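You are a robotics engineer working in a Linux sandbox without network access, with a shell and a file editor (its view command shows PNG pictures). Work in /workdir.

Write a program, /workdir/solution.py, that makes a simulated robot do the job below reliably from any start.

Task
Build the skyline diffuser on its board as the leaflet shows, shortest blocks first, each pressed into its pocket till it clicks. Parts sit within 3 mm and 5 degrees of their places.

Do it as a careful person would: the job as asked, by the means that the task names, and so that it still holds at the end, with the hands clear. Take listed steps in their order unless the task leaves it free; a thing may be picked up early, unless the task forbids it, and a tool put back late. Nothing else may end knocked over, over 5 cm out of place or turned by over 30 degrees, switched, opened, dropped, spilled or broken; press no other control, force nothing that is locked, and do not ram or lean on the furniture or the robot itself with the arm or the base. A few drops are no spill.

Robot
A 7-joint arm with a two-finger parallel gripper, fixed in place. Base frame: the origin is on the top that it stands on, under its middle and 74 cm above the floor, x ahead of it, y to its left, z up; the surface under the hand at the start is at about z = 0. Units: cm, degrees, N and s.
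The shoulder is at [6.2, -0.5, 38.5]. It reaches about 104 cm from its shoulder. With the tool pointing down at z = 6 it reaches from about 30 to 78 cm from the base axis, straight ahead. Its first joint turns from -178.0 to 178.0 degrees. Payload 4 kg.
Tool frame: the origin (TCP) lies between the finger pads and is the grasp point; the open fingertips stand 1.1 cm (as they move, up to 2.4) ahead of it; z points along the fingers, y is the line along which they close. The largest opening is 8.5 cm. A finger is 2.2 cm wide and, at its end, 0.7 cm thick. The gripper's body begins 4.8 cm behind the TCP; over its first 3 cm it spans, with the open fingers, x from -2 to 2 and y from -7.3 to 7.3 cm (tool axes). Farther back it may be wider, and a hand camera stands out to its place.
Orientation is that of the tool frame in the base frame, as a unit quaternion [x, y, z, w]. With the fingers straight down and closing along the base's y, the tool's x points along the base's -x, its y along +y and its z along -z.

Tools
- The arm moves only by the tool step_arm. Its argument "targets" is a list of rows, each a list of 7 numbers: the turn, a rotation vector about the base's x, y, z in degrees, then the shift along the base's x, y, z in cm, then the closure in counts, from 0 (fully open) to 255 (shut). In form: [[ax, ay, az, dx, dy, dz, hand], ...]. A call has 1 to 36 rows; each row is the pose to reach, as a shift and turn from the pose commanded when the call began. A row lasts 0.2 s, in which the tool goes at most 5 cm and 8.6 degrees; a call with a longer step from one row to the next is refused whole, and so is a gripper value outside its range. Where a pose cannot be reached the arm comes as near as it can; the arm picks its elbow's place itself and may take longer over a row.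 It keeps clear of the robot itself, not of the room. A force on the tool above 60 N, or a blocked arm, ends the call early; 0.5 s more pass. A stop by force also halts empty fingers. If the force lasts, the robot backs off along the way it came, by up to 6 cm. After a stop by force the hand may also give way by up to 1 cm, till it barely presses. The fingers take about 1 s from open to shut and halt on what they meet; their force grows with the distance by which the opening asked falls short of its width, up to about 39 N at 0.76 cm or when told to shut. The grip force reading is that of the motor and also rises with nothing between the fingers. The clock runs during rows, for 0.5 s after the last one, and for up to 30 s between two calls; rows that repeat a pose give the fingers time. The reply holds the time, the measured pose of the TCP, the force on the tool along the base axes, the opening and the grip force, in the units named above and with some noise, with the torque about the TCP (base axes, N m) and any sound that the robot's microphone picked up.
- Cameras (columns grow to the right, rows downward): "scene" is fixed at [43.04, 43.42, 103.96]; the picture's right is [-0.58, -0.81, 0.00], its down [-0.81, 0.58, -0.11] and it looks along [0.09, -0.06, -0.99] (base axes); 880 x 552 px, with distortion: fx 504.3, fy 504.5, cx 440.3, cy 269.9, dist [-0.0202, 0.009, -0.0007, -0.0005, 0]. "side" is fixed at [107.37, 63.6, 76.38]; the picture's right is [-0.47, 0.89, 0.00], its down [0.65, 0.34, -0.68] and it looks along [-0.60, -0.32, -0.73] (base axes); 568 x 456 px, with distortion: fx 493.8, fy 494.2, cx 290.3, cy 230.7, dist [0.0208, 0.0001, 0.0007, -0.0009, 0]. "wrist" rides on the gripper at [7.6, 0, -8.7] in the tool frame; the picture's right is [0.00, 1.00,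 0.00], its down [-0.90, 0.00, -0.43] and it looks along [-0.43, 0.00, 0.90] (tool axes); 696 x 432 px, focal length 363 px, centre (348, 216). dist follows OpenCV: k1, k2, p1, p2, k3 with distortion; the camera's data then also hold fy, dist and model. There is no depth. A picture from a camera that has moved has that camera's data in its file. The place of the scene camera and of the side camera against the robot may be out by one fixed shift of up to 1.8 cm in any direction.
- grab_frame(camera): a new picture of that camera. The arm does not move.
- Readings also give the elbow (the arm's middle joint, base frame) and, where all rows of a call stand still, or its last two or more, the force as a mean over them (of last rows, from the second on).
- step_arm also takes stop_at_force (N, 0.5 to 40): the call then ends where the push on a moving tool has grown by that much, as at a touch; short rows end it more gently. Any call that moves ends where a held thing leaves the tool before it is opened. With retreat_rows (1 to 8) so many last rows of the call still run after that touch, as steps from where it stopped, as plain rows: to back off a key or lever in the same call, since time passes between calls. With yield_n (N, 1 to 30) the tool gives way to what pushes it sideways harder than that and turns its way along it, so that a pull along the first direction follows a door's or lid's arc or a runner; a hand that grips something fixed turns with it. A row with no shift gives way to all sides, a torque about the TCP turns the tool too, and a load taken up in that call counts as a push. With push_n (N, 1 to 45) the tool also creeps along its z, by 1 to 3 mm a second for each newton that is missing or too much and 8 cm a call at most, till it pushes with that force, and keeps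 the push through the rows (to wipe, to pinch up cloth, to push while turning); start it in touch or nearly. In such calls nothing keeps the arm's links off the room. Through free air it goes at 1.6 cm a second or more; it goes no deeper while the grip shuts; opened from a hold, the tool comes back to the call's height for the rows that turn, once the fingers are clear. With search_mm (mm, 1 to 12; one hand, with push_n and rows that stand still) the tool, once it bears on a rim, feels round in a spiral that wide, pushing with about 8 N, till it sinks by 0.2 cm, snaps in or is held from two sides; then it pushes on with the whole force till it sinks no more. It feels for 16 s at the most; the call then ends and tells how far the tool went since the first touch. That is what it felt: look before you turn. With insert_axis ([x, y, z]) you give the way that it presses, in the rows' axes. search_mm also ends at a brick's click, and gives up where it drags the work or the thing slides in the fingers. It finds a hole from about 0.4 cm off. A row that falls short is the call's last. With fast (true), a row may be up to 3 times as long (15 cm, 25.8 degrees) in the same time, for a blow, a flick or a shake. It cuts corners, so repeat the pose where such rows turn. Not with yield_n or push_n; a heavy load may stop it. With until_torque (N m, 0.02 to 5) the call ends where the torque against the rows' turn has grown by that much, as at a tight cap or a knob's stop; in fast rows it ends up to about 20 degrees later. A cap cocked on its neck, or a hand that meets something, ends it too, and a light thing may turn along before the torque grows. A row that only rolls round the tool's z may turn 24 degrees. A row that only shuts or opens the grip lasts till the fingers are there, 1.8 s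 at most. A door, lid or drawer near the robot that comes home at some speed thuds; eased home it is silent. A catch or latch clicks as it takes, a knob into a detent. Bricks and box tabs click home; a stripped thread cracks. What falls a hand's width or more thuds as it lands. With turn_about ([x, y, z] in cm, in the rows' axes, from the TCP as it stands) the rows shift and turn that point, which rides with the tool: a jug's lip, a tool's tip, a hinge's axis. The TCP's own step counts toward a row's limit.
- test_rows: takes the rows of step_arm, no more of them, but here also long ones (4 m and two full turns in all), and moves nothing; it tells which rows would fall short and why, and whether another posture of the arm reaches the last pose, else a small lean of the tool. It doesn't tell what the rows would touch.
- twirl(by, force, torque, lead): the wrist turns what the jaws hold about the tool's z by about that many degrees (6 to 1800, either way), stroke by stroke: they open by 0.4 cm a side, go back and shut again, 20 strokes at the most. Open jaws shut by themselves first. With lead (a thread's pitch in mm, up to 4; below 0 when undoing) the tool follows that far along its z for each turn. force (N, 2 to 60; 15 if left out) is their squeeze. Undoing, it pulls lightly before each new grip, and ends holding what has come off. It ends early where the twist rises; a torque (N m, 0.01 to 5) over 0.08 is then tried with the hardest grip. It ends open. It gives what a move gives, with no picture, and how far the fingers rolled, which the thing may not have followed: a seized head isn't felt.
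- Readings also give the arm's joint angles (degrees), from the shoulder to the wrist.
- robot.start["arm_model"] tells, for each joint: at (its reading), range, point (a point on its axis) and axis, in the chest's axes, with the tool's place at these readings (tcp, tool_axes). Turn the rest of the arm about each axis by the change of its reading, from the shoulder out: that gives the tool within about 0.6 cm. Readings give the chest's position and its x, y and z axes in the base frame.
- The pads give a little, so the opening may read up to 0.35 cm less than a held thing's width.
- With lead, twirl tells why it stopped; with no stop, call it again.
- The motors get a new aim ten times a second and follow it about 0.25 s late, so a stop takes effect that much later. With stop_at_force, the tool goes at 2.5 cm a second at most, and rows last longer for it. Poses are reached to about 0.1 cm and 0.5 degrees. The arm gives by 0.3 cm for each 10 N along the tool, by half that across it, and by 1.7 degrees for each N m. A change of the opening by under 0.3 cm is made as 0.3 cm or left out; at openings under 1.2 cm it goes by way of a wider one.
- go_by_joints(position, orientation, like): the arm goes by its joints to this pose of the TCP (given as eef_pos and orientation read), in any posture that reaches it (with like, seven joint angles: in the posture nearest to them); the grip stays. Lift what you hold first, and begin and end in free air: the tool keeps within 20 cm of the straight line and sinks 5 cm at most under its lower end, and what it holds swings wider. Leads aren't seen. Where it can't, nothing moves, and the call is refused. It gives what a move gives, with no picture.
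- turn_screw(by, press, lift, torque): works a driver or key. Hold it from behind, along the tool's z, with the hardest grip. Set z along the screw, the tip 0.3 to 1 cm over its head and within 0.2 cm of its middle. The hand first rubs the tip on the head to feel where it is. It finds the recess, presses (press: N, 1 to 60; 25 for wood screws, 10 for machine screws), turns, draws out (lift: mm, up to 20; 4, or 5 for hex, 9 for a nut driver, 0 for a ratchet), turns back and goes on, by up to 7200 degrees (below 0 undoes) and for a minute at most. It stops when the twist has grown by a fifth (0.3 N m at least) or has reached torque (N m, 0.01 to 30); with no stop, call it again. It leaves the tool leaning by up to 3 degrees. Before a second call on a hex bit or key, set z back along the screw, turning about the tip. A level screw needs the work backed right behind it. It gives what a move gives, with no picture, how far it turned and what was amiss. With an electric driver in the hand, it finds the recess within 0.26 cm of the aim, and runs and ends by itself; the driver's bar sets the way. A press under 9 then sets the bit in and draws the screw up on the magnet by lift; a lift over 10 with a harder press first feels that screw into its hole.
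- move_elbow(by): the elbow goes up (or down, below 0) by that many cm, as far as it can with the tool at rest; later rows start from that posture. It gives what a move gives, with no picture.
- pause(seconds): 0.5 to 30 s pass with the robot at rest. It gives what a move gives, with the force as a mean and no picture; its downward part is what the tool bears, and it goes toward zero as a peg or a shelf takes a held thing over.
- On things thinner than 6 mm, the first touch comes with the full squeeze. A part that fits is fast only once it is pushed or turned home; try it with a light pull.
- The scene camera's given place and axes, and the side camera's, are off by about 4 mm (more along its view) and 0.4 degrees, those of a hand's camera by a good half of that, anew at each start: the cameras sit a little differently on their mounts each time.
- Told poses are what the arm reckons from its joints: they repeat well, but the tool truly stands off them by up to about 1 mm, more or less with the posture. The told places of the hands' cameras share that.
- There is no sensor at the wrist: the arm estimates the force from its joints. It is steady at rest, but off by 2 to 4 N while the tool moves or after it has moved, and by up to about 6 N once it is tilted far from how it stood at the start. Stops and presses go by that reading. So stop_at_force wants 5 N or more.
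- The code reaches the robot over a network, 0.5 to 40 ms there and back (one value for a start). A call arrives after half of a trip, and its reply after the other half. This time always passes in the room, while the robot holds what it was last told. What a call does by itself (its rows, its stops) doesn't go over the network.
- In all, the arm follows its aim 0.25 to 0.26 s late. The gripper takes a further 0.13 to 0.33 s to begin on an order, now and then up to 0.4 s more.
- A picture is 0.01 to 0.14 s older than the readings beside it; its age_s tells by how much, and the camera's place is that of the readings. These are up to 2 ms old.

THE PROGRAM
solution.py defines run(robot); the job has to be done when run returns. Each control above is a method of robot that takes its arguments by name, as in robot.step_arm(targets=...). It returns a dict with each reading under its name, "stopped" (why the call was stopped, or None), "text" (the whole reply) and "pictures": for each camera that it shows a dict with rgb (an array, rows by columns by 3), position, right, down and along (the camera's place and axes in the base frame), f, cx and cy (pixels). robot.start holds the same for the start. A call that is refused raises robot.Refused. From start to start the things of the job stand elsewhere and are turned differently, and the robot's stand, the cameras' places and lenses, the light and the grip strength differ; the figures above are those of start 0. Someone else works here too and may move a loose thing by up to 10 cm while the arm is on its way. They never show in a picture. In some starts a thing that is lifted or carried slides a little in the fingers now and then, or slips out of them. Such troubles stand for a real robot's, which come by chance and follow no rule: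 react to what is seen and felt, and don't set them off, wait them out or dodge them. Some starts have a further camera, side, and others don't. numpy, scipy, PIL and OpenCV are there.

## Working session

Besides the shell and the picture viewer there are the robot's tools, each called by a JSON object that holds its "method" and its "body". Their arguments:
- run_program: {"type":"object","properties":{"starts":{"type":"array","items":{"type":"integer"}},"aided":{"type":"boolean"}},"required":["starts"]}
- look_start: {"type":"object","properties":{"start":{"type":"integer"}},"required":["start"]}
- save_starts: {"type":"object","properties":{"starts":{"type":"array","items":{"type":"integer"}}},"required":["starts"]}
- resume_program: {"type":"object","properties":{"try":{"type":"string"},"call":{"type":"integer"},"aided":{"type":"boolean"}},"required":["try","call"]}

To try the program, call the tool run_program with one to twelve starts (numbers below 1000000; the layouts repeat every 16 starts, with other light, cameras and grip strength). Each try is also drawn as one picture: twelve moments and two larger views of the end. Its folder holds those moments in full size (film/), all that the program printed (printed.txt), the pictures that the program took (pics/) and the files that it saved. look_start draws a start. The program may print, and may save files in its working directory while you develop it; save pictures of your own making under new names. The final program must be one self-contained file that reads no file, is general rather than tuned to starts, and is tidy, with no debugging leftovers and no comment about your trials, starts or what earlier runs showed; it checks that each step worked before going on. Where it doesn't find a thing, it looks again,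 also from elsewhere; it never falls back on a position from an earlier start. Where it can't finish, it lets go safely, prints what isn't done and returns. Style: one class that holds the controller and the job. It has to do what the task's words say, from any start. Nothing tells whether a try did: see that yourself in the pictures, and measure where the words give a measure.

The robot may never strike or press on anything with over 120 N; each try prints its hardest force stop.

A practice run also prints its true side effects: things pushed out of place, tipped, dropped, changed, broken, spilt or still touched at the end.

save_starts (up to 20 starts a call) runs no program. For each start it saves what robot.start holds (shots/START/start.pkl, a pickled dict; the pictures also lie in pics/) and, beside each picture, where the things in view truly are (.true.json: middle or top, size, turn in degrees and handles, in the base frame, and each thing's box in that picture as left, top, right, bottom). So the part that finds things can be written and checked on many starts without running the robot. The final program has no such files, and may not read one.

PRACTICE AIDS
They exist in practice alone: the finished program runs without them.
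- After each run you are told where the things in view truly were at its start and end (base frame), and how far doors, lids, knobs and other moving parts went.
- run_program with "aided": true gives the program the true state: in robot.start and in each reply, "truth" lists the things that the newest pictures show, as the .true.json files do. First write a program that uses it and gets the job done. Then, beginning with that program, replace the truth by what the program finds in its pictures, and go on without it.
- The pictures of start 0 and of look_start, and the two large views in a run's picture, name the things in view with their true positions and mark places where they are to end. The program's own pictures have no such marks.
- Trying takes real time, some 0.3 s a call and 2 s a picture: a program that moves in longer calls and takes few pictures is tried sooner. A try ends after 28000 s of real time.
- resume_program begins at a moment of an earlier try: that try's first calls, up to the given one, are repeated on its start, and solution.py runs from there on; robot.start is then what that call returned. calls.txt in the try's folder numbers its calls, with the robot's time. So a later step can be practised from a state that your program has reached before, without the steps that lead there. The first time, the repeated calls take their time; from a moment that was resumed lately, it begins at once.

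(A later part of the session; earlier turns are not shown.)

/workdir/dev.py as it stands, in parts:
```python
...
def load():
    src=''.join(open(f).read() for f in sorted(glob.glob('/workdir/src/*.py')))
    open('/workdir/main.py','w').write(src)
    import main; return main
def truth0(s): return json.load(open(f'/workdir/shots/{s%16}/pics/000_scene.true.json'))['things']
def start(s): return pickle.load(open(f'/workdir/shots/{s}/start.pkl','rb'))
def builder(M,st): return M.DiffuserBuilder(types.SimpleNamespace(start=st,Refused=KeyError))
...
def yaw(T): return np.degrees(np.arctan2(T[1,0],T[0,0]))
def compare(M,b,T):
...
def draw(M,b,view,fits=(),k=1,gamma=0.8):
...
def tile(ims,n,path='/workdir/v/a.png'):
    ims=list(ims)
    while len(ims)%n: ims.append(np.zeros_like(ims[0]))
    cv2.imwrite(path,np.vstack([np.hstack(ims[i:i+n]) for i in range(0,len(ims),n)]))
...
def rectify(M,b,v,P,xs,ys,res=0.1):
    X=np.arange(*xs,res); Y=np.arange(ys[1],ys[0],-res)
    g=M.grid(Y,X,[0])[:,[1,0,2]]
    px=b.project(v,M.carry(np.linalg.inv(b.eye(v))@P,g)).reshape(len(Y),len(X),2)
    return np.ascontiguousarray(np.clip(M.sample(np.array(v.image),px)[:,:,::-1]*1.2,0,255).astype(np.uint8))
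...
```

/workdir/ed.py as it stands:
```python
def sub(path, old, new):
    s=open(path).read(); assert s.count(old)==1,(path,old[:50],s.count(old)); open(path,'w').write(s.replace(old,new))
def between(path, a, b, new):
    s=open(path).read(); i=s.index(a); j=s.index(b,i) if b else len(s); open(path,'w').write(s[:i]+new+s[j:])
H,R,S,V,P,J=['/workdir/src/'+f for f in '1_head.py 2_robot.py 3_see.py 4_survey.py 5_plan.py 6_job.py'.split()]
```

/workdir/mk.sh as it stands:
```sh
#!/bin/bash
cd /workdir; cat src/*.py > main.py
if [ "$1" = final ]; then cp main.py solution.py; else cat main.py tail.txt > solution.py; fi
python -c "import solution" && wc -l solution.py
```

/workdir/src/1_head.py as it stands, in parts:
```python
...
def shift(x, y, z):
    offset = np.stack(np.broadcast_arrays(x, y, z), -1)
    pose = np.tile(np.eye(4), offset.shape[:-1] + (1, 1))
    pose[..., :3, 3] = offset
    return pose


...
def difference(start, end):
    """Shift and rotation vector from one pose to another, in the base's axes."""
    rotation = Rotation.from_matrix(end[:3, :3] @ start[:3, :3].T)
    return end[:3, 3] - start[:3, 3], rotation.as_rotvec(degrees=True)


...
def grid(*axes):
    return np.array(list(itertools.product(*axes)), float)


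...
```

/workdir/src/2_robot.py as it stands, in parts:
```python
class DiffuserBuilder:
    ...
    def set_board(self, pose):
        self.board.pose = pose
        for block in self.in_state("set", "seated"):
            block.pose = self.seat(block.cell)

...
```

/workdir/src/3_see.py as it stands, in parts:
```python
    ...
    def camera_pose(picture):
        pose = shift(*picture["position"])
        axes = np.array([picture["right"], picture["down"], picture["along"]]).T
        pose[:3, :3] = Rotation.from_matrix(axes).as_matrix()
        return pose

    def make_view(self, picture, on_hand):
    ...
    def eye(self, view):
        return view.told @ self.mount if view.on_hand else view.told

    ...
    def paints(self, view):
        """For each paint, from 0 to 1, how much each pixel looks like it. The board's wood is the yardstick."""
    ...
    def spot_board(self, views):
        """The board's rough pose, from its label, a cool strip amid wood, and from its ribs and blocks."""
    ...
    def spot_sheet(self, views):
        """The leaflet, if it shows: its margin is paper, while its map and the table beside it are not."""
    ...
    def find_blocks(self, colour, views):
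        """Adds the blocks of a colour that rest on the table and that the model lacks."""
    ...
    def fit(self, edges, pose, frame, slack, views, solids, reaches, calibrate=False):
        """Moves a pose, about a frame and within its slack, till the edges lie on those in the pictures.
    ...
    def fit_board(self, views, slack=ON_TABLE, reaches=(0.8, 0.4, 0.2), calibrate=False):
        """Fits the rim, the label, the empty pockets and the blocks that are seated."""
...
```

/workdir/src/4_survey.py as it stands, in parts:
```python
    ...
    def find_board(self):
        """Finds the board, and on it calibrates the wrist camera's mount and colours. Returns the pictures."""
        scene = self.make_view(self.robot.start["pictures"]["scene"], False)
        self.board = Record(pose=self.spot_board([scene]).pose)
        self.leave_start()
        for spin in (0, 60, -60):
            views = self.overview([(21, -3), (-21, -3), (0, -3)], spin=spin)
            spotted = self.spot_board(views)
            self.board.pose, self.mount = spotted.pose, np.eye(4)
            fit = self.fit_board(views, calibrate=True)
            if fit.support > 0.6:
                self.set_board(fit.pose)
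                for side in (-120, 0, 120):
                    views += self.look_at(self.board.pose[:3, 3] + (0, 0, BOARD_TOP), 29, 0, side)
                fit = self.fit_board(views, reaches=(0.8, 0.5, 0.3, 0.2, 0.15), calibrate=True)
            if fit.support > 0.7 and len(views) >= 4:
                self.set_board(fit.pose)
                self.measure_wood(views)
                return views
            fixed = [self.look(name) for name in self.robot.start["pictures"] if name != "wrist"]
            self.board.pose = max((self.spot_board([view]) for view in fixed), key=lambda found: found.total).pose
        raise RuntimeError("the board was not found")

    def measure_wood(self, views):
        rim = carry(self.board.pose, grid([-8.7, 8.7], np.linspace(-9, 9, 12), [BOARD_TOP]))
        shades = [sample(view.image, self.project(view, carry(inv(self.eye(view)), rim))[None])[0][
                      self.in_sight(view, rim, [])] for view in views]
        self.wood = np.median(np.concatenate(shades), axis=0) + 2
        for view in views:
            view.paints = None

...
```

```bash
cd /workdir; ls runs/016_start513 runs/016_start513/pics | head -30; head -c 1500 runs/016_start513/calls.txt; grep -c . runs/016_start513/calls.txt
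```

```text
runs/016_start513:
calls.txt
film
film.png
pics
printed.txt
solution.py

runs/016_start513/pics:
000_scene.json
000_scene.png
000_side.json
000_side.png
000_wrist.json
000_wrist.png
006_wrist.json
006_wrist.png
009_wrist.json
009_wrist.png
013_wrist.json
013_wrist.png
017_wrist.json
017_wrist.png
021_wrist.json
021_wrist.png
025_wrist.json
025_wrist.png
029_wrist.json
029_wrist.png
033_wrist.json
1 1.9 s step_arm
2 3.1 s go_by_joints
3 10.1 s go_by_joints
4 11.1 s step_arm
5 11.1 s grab_frame
6 13.9 s go_by_joints
7 14.8 s step_arm
8 14.9 s grab_frame
9 17.6 s go_by_joints
10 18.5 s step_arm
11 18.6 s grab_frame
12 26.2 s go_by_joints
13 27.1 s step_arm
14 27.1 s grab_frame
15 33.8 s go_by_joints
16 34.7 s step_arm
17 34.7 s grab_frame
18 41.3 s go_by_joints
19 42.3 s step_arm
20 42.3 s grab_frame
21 76.3 s go_by_joints
22 77.2 s step_arm
23 77.2 s grab_frame
24 83.9 s go_by_joints
25 84.8 s step_arm
26 84.9 s grab_frame
27 91.5 s go_by_joints
28 92.4 s step_arm
29 92.5 s grab_frame
30 113.0 s go_by_joints
31 113.9 s step_arm
32 113.9 s grab_frame
33 120.6 s go_by_joints
34 121.5 s step_arm
35 121.5 s grab_frame
36 128.2 s go_by_joints
37 129.1 s step_arm
38 129.1 s grab_frame
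39 150.1 s go_by_joints
40 151.0 s step_arm
41 151.1 s grab_frame
42 157.7 s go_by_joints
43 158.7 s step_arm
44 158.7 s grab_frame
45 165.3 s go_by_joints
46 166.3 s step_arm
47 166.3 s grab_frame
48 193.2 s go_by_joints
49 194.1 s step_arm
50 194.1 s grab_frame
51 200.8 s go_by_joints
52 201.7 s step_arm
53 201.7 s grab_frame
54 208.3 s go_by_joints
55 209.3 s step_arm
56 209.3 s grab_frame
57 236.9 s go_by_joints
58 237.8 s step_arm
59 237.9 s grab_frame
60 240.2 s go_by_joints
61 241.2 s step_arm
62 241.2 s grab_frame
63 275.6 s go_by_joints
64 276.5 s step_arm
65 276.5 s grab_frame
66 279.0 s go_by_joints
67 279.9 s step_arm
68 279.9 s grab_frame
69 312.3 s go_by_joints
70 313.2 s step_arm
1210
```

View /workdir/runs/016_start513/film.png

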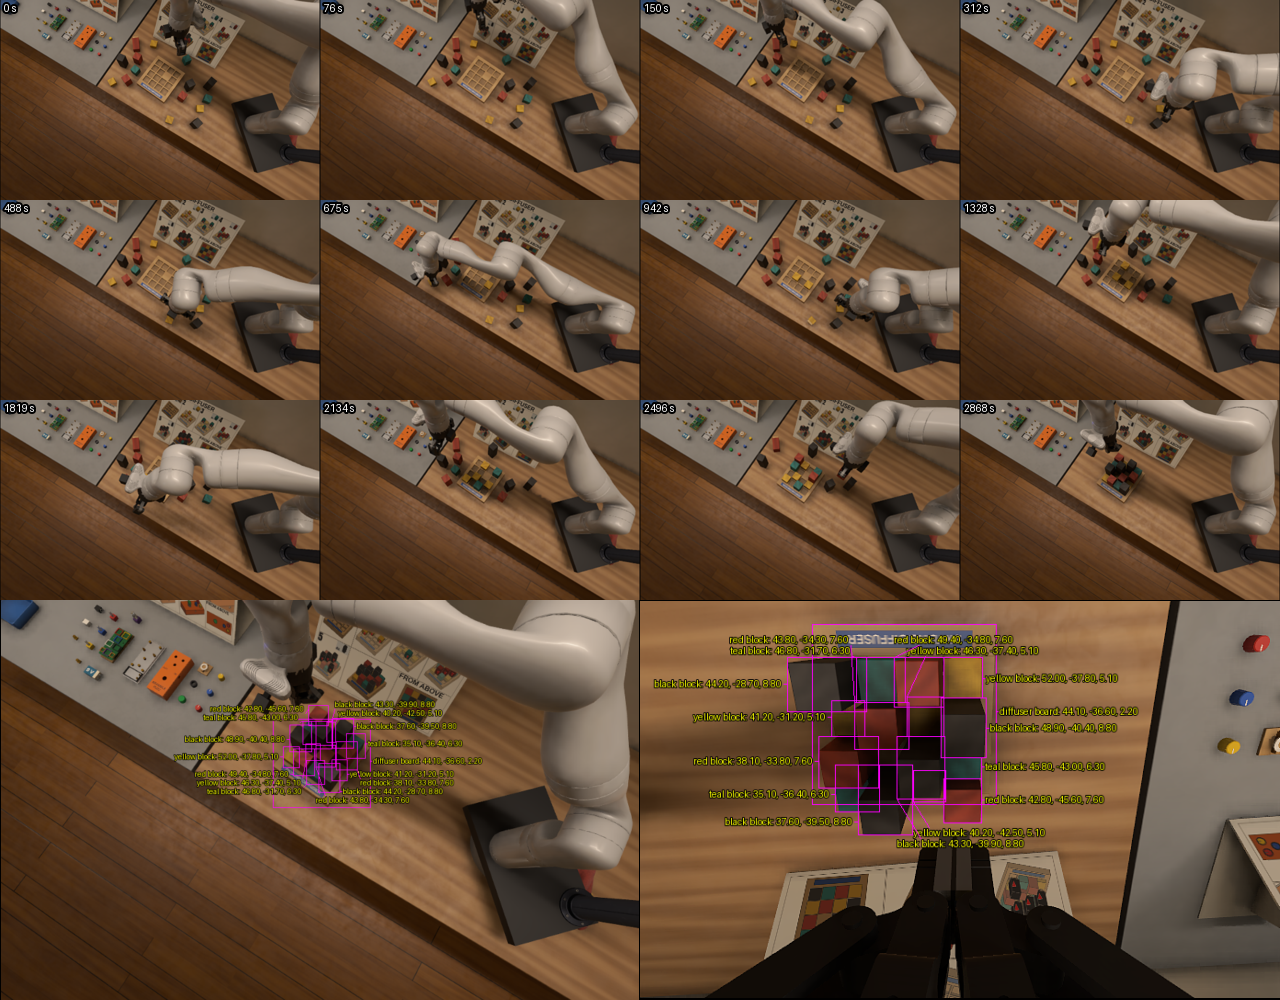

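```bash
cd /workdir && cat runs/016_start513/pics/006_wrist.json; cat > off.py <<'E'
from dev import *
from scipy.spatial.transform import Rotation as R
M=load()
def picviews(b,run,lo=1,hi=1e9,gap=8.5):
    d=glob.glob(f'/workdir/runs/{run}*')[0]; out={}; keep=b.reading
    for f in sorted(glob.glob(d+'/pics/*_wrist.png'),key=lambda f:int(f.split('/')[-1].split('_')[0])):
        n=int(f.split('/')[-1].split('_')[0])
        if lo<=n<=hi:
            p=json.load(open(f[:-4]+'.json')); p['rgb']=cv2.imread(f)[:,:,::-1]
            T=b.camera_pose(p)@np.linalg.inv(b.lens)
            b.reading=dict(keep,eef_pos=T[:3,3],orientation=R.from_matrix(T[:3,:3]).as_quat(),finger_gap=gap)
            out[n]=b.make_view(p,True)
    b.reading=keep
    return out
def prep(run,s):
    b=builder(M,start(s%16)); V=list(picviews(b,run,1,60).values())[:6]
    b.board=M.Record(pose=b.spot_board(V[:3]).pose)
    f=b.fit_board(V[:3],calibrate=True); b.set_board(f.pose)
    f=b.fit_board(V,reaches=(0.8,0.5,0.3,0.2,0.15),calibrate=True); b.set_board(f.pose); b.measure_wood(V)
    b.sup=f.support
    return b,V
def paintim(b,v):
    P=b.paints(v); im=np.zeros(v.image.shape)
    for k,c in dict(yellow=(0,255,255),teal=(200,200,0),red=(0,0,255),black=(255,0,255),paper=(255,255,255)).items(): im+=P[k][...,None]*c
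    return np.clip(im,0,255).astype(np.uint8)
E
cat > t34.py <<'E'
from off import *
b,V=prep('016_start513',513); print(b.board.pose[:3,3],yaw(b.board.pose),b.sup,np.r_[M.difference(np.eye(4),b.mount)],b.wood)
b.sheet=b.spot_sheet(V); print(b.sheet and b.sheet.pose[:3,3], SH[1][1][:3,3] if (SH:=pickle.load(open('sheets.pkl','rb'))) else 0)
for c in reversed(M.HEIGHT): b.find_blocks(c,V)
for k,o in zip(b.blocks,compare(M,b,truth0(513))): print(k.pose[:3,3],o[0],np.array(o[1:]))
tile([draw(M,b,V[0]),paintim(b,V[0]),draw(M,b,V[1]),paintim(b,V[1])],2)
E
python t34.py
```

```text
{"position": [41.96, -24.64, 44.7], "right": [-0.5597, -0.8288, 0.0003], "down": [-0.7758, 0.5241, 0.3512], "along": [-0.2913, 0.1963, -0.9363], "f": 362.8, "cx": 348.0, "cy": 216.0, "age_s": 0.042}[ 44.33 -36.24  -0.04] 130.16712833375718 0.7597881731453112 [-0.21  0.33 -0.28  0.16 -0.2   0.04] [161.5  120.11  77.82]
[ 27.04 -50.6   -0.05] [ 26.5  -50.71   0.  ]
[ 30.52 -27.69  -0.  ] black [0.42 0.24 0.01]
[ 19.69 -25.81   0.  ] black [0.44 0.14 0.  ]
[32.94 -7.24 -0.01] black [0.39 0.4  0.  ]
[ 35.8  -22.91   0.01] red [0.44 0.04 0.01]
[ 27.32 -43.36  -0.  ] teal [ 0.36 -0.44  0.  ]
[ 22.7  -18.55  -0.01] teal [0.4  0.55 0.  ]
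[ 27.79 -14.65   0.  ] yellow [ 0.4 -0.1  0. ]
```

View /workdir/v/a.png

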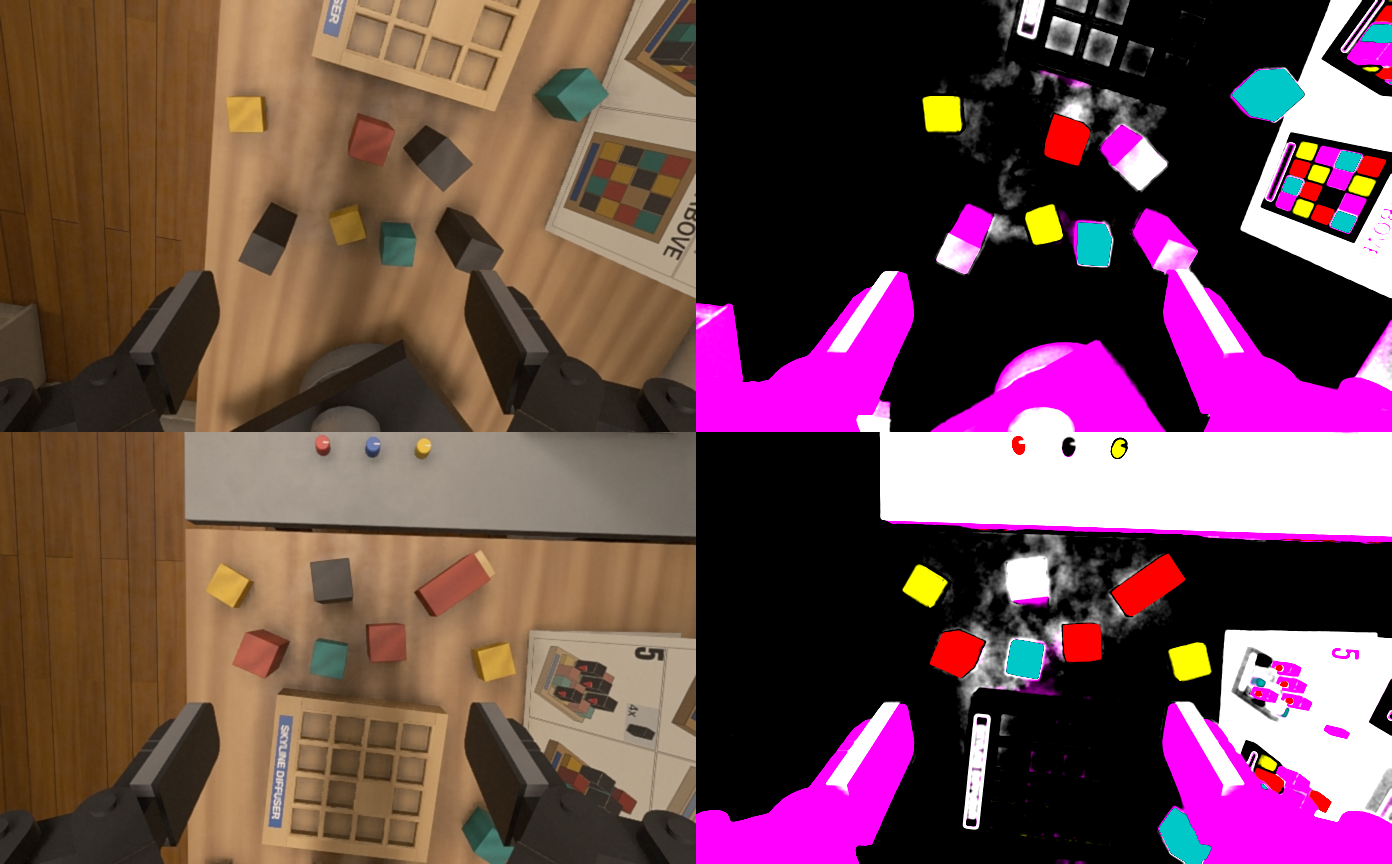

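```bash
cd /workdir && cat > t35.py <<'E'
from off import *
b=builder(M,start(1)); V=list(picviews(b,'016_start513',1,60).values())[:6]
sp=b.spot_board(V[:3]).pose; print('spot',sp[:3,3],yaw(sp))
for i in range(3): p=b.spot_board([V[i]]); print(i,p.pose[:3,3],yaw(p.pose),p.total)
b.board=M.Record(pose=sp)
f=b.fit_board(V[:3],calibrate=True); b.set_board(f.pose); print(f.support,f.pose[:3,3],yaw(f.pose),np.r_[M.difference(np.eye(4),b.mount)])
f=b.fit_board(V,reaches=(0.8,0.5,0.3,0.2,0.15),calibrate=True); b.set_board(f.pose);print(f.support,f.pose[:3,3],yaw(f.pose),np.r_[M.difference(np.eye(4),b.mount)])
ims=[]
for v in V:
    g=b.fit_board([v],slack=np.full(6,1e-4),reaches=(.15,)); h=b.fit_board([v]); print(round(g.support,2),round(h.support,2),h.pose[:3,3],round(yaw(h.pose),2))
    ims.append(rectify(M,b,v,b.board.pose@M.shift(0,0,4.4),(-11.5,11.5),(-12,12),.05))
    cv2.rectangle(ims[-1],(int((11.5-9.4)/.05),int((12-10.2)/.05)),(int((11.5+9.4)/.05),int((12+10.2)/.05)),(0,255,0))
tile(ims,3)
E
python t35.py
```

```text
spot [ 44.32 -36.64   0.  ] 130.2177884570022
0 [ 40.98 -32.57   0.  ] 129.55110709426103 2.4761110182217307
1 [ 44.46 -36.83   0.  ] 130.1993206087856 6.928082996475252
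2 [ 44.29 -36.59   0.  ] 130.4102526598162 7.371849448992508
0.9999484590948342 [ 44.45 -36.22  -0.01] 130.16423085182126 [-0.22  0.19 -0.37  0.07 -0.31  0.04]
0.7597881731453112 [ 44.33 -36.24  -0.04] 130.16712833375718 [-0.21  0.33 -0.28  0.16 -0.2   0.04]
1.0 1.0 [ 44.33 -36.23  -0.04] 130.2
1.0 1.0 [ 44.34 -36.25  -0.06] 130.19
1.0 1.0 [ 44.32 -36.23  -0.06] 130.17
0.14 1.0 [ 44.5  -37.13  -0.04] 130.13
1.0 1.0 [ 44.34 -36.25  -0.02] 130.17
0.6 0.6 [ 44.33 -36.24  -0.03] 130.14
```

View /workdir/v/a.png

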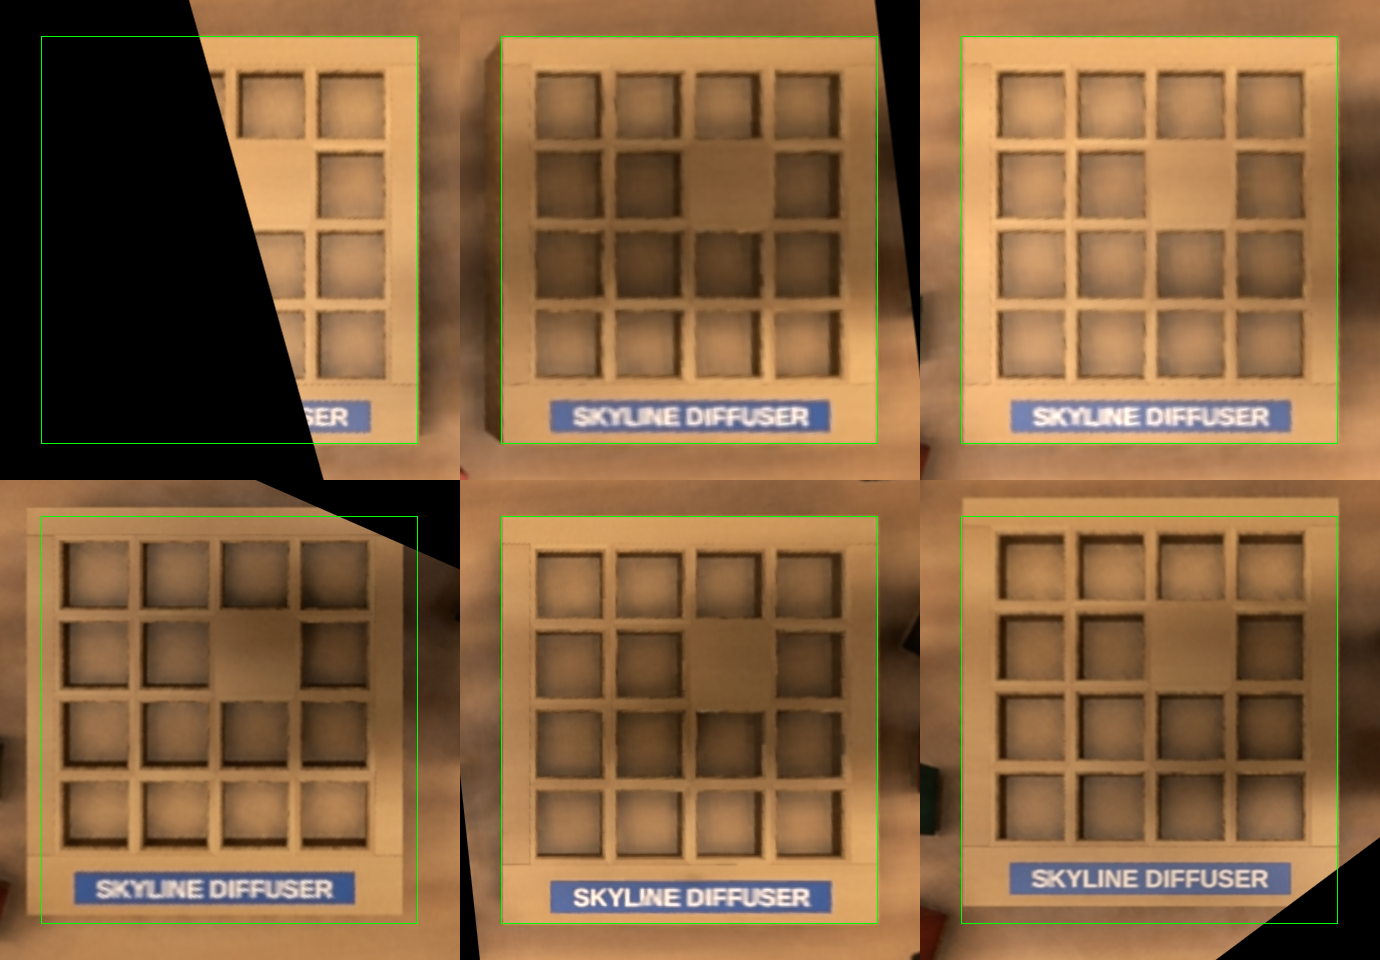

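```bash
cd /workdir && python - <<'E'
from ed import *
sub(V,'''                fit = self.fit_board(views, reaches=(0.8, 0.5, 0.3, 0.2, 0.15), calibrate=True)
            if fit.support > 0.7 and len(views) >= 4:
''','''                fit = self.calibrate(views)
            if fit.support > 0.8 and len(views) >= 4:
''')
sub(V,'''    def measure_wood(self, views):
''','''    def calibrate(self, views):
        """Fits board and camera mount together. As a shift of the one looks like a shift of the other till the
        wrist rolls, the fit starts from several such shifts, until all pictures agree."""
        pose, mount, trials = self.board.pose, self.mount, []
        for offset in sorted(0.45 * grid(range(-2, 3), range(-2, 3), [0]), key=norm)[:13]:
            self.mount = mount @ shift(*offset)
            self.set_board(shift(*(self.eye(views[0])[:2, :3] @ offset), 0) @ pose)
            trials.append((self.fit_board(views, reaches=(0.8, 0.5, 0.3, 0.2, 0.15), calibrate=True), self.mount))
            if trials[-1][0].support > 0.95:
                break
        fit, self.mount = max(trials, key=lambda trial: trial[0].support)
        return fit

    def measure_wood(self, views):
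''')
E
cat > t36.py <<'E'
from off import *
import os
for d in sorted(glob.glob('runs/01[1-6]_*'))[int(sys.argv[1])::2]:
    run=os.path.basename(d); s=int(run.split('start')[1])
    b=builder(M,start(s%16)); V=list(picviews(b,run,1,34).values())[:6]
    if len(V)<6: continue
    T=truth0(s)[0]
    b.board=M.Record(pose=b.spot_board(V[:3]).pose)
    f=b.fit_board(V[:3],calibrate=True); b.set_board(f.pose); e0=f.pose[:2,3]-T['centre'][:2]
    n=[0]; fb=b.fit_board
    def g(*a,**k): r=fb(*a,**k); n.append(round(float(r.support),2)); return r
    b.fit_board=g; t=time.time(); f=b.calibrate(V)
    print(run[-3:],'e0',e0,n[1:],'err',f.pose[:2,3]-T['centre'][:2],np.r_[M.difference(np.eye(4),b.mount)],f'{time.time()-t:.1f}s',flush=True)
E
python t36.py 0 > a.txt & sleep 2; python t36.py 1 > b.txt; wait; cat a.txt b.txt
```

```text
101 e0 [-0.47 -0.07] [1.0] err [-0.21  0.1 ] [ 0.08  0.24 -0.36  0.03 -0.37 -0.37] 0.3s
115 e0 [0.26 0.17] [1.0] err [0.07 0.  ] [-0.01  0.06 -0.23  0.18 -0.14  0.08] 0.2s
210 e0 [0.01 0.2 ] [1.0] err [-0.05 -0.  ] [ 0.12 -0.   -0.57  0.14 -0.1   0.23] 0.2s
214 e0 [ 0.22 -0.26] [1.0] err [ 0.11 -0.1 ] [ 0.09  0.39 -0.05 -0.03  0.11  0.22] 0.3s
217 e0 [ 0.11 -0.03] [1.0] err [-0.05  0.17] [ 0.07  0.12  0.11  0.1   0.15 -0.06] 0.2s
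220 e0 [-0.03 -0.02] [0.99] err [-0.11  0.07] [-0.11  0.19  0.    0.03  0.19 -0.3 ] 0.2s
t39 e0 [ 0.04 -0.07] [1.0] err [-0.01  0.09] [ 0.32  0.11  0.17 -0.22 -0.36 -0.12] 0.3s
311 e0 [ 0.17 -0.12] [1.0] err [0.16 0.11] [ 0.07  0.17 -0.29  0.26 -0.31  0.05] 0.3s
322 e0 [-0.17  0.25] [1.0] err [-0.17  0.07] [ 0.06 -0.03  0.12  0.08 -0.2   0.05] 0.3s
326 e0 [ 0.03 -0.45] [1.0] err [ 0.11 -0.04] [ 0.1  -0.03  0.2   0.31 -0.17 -0.14] 0.3s
335 e0 [0.37 0.03] [0.99] err [0.06 0.08] [-0.1   0.22  0.15  0.32 -0.14 -0.14] 0.3s
405 e0 [-0.14  0.05] [1.0] err [-0.13  0.15] [-0.09  0.05  0.2  -0.02  0.11 -0.33] 0.3s
407 e0 [-0.32 -0.24] [1.0] err [ 0.08 -0.03] [-0.17 -0.03 -0.3   0.2   0.01 -0.04] 0.3s
413 e0 [ 0.24 -0.16] [0.99] err [ 0.07 -0.05] [-0.13  0.09 -0.35 -0.27 -0.06  0.03] 0.2s
513 e0 [0.35 0.38] [0.76, 0.72, 0.71, 0.75, 1.0] err [ 0.06 -0.13] [ 0.25  0.11 -0.32  0.12 -0.17  0.1 ] 0.9s
515 e0 [-0.22 -0.04] [0.99] err [-0.07  0.04] [ 0.07  0.27  0.01  0.22 -0.05  0.04] 0.2s
517 e0 [ 0.02 -0.02] [0.99] err [ 0.18 -0.09] [-0.11  0.08 -0.48  0.32 -0.22 -0.25] 0.2s
519 e0 [-0.18 -0.16] [1.0] err [0.08 0.07] [-0.    0.02 -0.19  0.02 -0.02 -0.04] 0.3s
521 e0 [-0.06 -0.06] [1.0] err [0.02 0.02] [ 0.16  0.06  0.17 -0.02  0.22  0.04] 0.2s
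523 e0 [-0.01 -0.05] [1.0] err [-0.01  0.27] [-0.08  0.21 -0.21  0.18 -0.22  0.38] 0.2s
106 e0 [-0.04  0.29] [1.0] err [-0.14  0.05] [ 0.15  0.13  0.09  0.41 -0.11  0.01] 0.2s
209 e0 [0.05 0.26] [1.0] err [-0.18  0.04] [ 0.2   0.2   0.4   0.33 -0.35 -0.1 ] 0.2s
212 e0 [-0.06 -0.09] [1.0] err [ 0.07 -0.03] [-0.24 -0.14 -0.17 -0.03  0.14 -0.15] 0.2s
216 e0 [-0.19  0.07] [1.0] err [-0.14 -0.01] [ 0.01  0.07 -0.31 -0.22  0.21  0.33] 0.2s
219 e0 [ 0.14 -0.28] [1.0] err [ 0.26 -0.1 ] [ 0.16  0.01 -0.39  0.11  0.09  0.09] 0.2s
222 e0 [ 0.02 -0.2 ] [0.99] err [-0.03  0.09] [-0.15  0.04 -0.21 -0.16 -0.04  0.14] 0.2s
304 e0 [0.08 0.11] [1.0] err [0.08 0.07] [ 0.17 -0.01 -0.22 -0.07  0.25 -0.05] 0.2s
319 e0 [0.17 0.1 ] [1.0] err [0.01 0.2 ] [-0.01 -0.01 -0.38  0.13 -0.12 -0.12] 0.2s
325 e0 [-0.01 -0.15] [1.0] err [-0.09 -0.05] [ 0.02  0.01 -0.15  0.09 -0.13 -0.  ] 0.2s
327 e0 [0.02 0.01] [1.0] err [0.12 0.14] [-0.06  0.13 -0.49  0.05 -0.06 -0.19] 0.3s
400 e0 [-0.06  0.15] [1.0] err [ 0.06 -0.06] [ 0.03  0.27 -0.42  0.24 -0.01 -0.06] 0.3s
406 e0 [ 0.24 -0.19] [1.0] err [-0.09 -0.06] [-0.03  0.26 -0.11 -0.24  0.08 -0.01] 0.3s
410 e0 [0.03 0.22] [1.0] err [0.2  0.19] [-0.12  0.06 -0.1  -0.11  0.37 -0.41] 0.3s
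512 e0 [-0.41  0.05] [1.0] err [-0.12  0.01] [ 0.08  0.    0.19  0.31 -0.04  0.01] 0.2s
514 e0 [-0.04  0.31] [1.0] err [-0.07  0.08] [ 0.01  0.09 -0.05  0.14  0.13  0.02] 0.2s
516 e0 [-0.24 -0.03] [1.0] err [-0.12  0.04] [ 0.18 -0.1   0.04 -0.01 -0.09  0.01] 0.3s
518 e0 [-0.13 -0.35] [1.0] err [-0.1  -0.07] [-0.09 -0.    0.1  -0.06  0.15  0.  ] 0.3s
520 e0 [ 0.22 -0.19] [1.0] err [0.03 0.03] [ 0.19  0.03 -0.08  0.27 -0.34 -0.12] 0.3s
522 e0 [0.05 0.16] [1.0] err [-0.2   0.07] [ 0.03 -0.01 -0.14  0.03 -0.34  0.21] 0.3s
```

```bash
cd /workdir && ./mk.sh
```

```text
1632 solution.py
```

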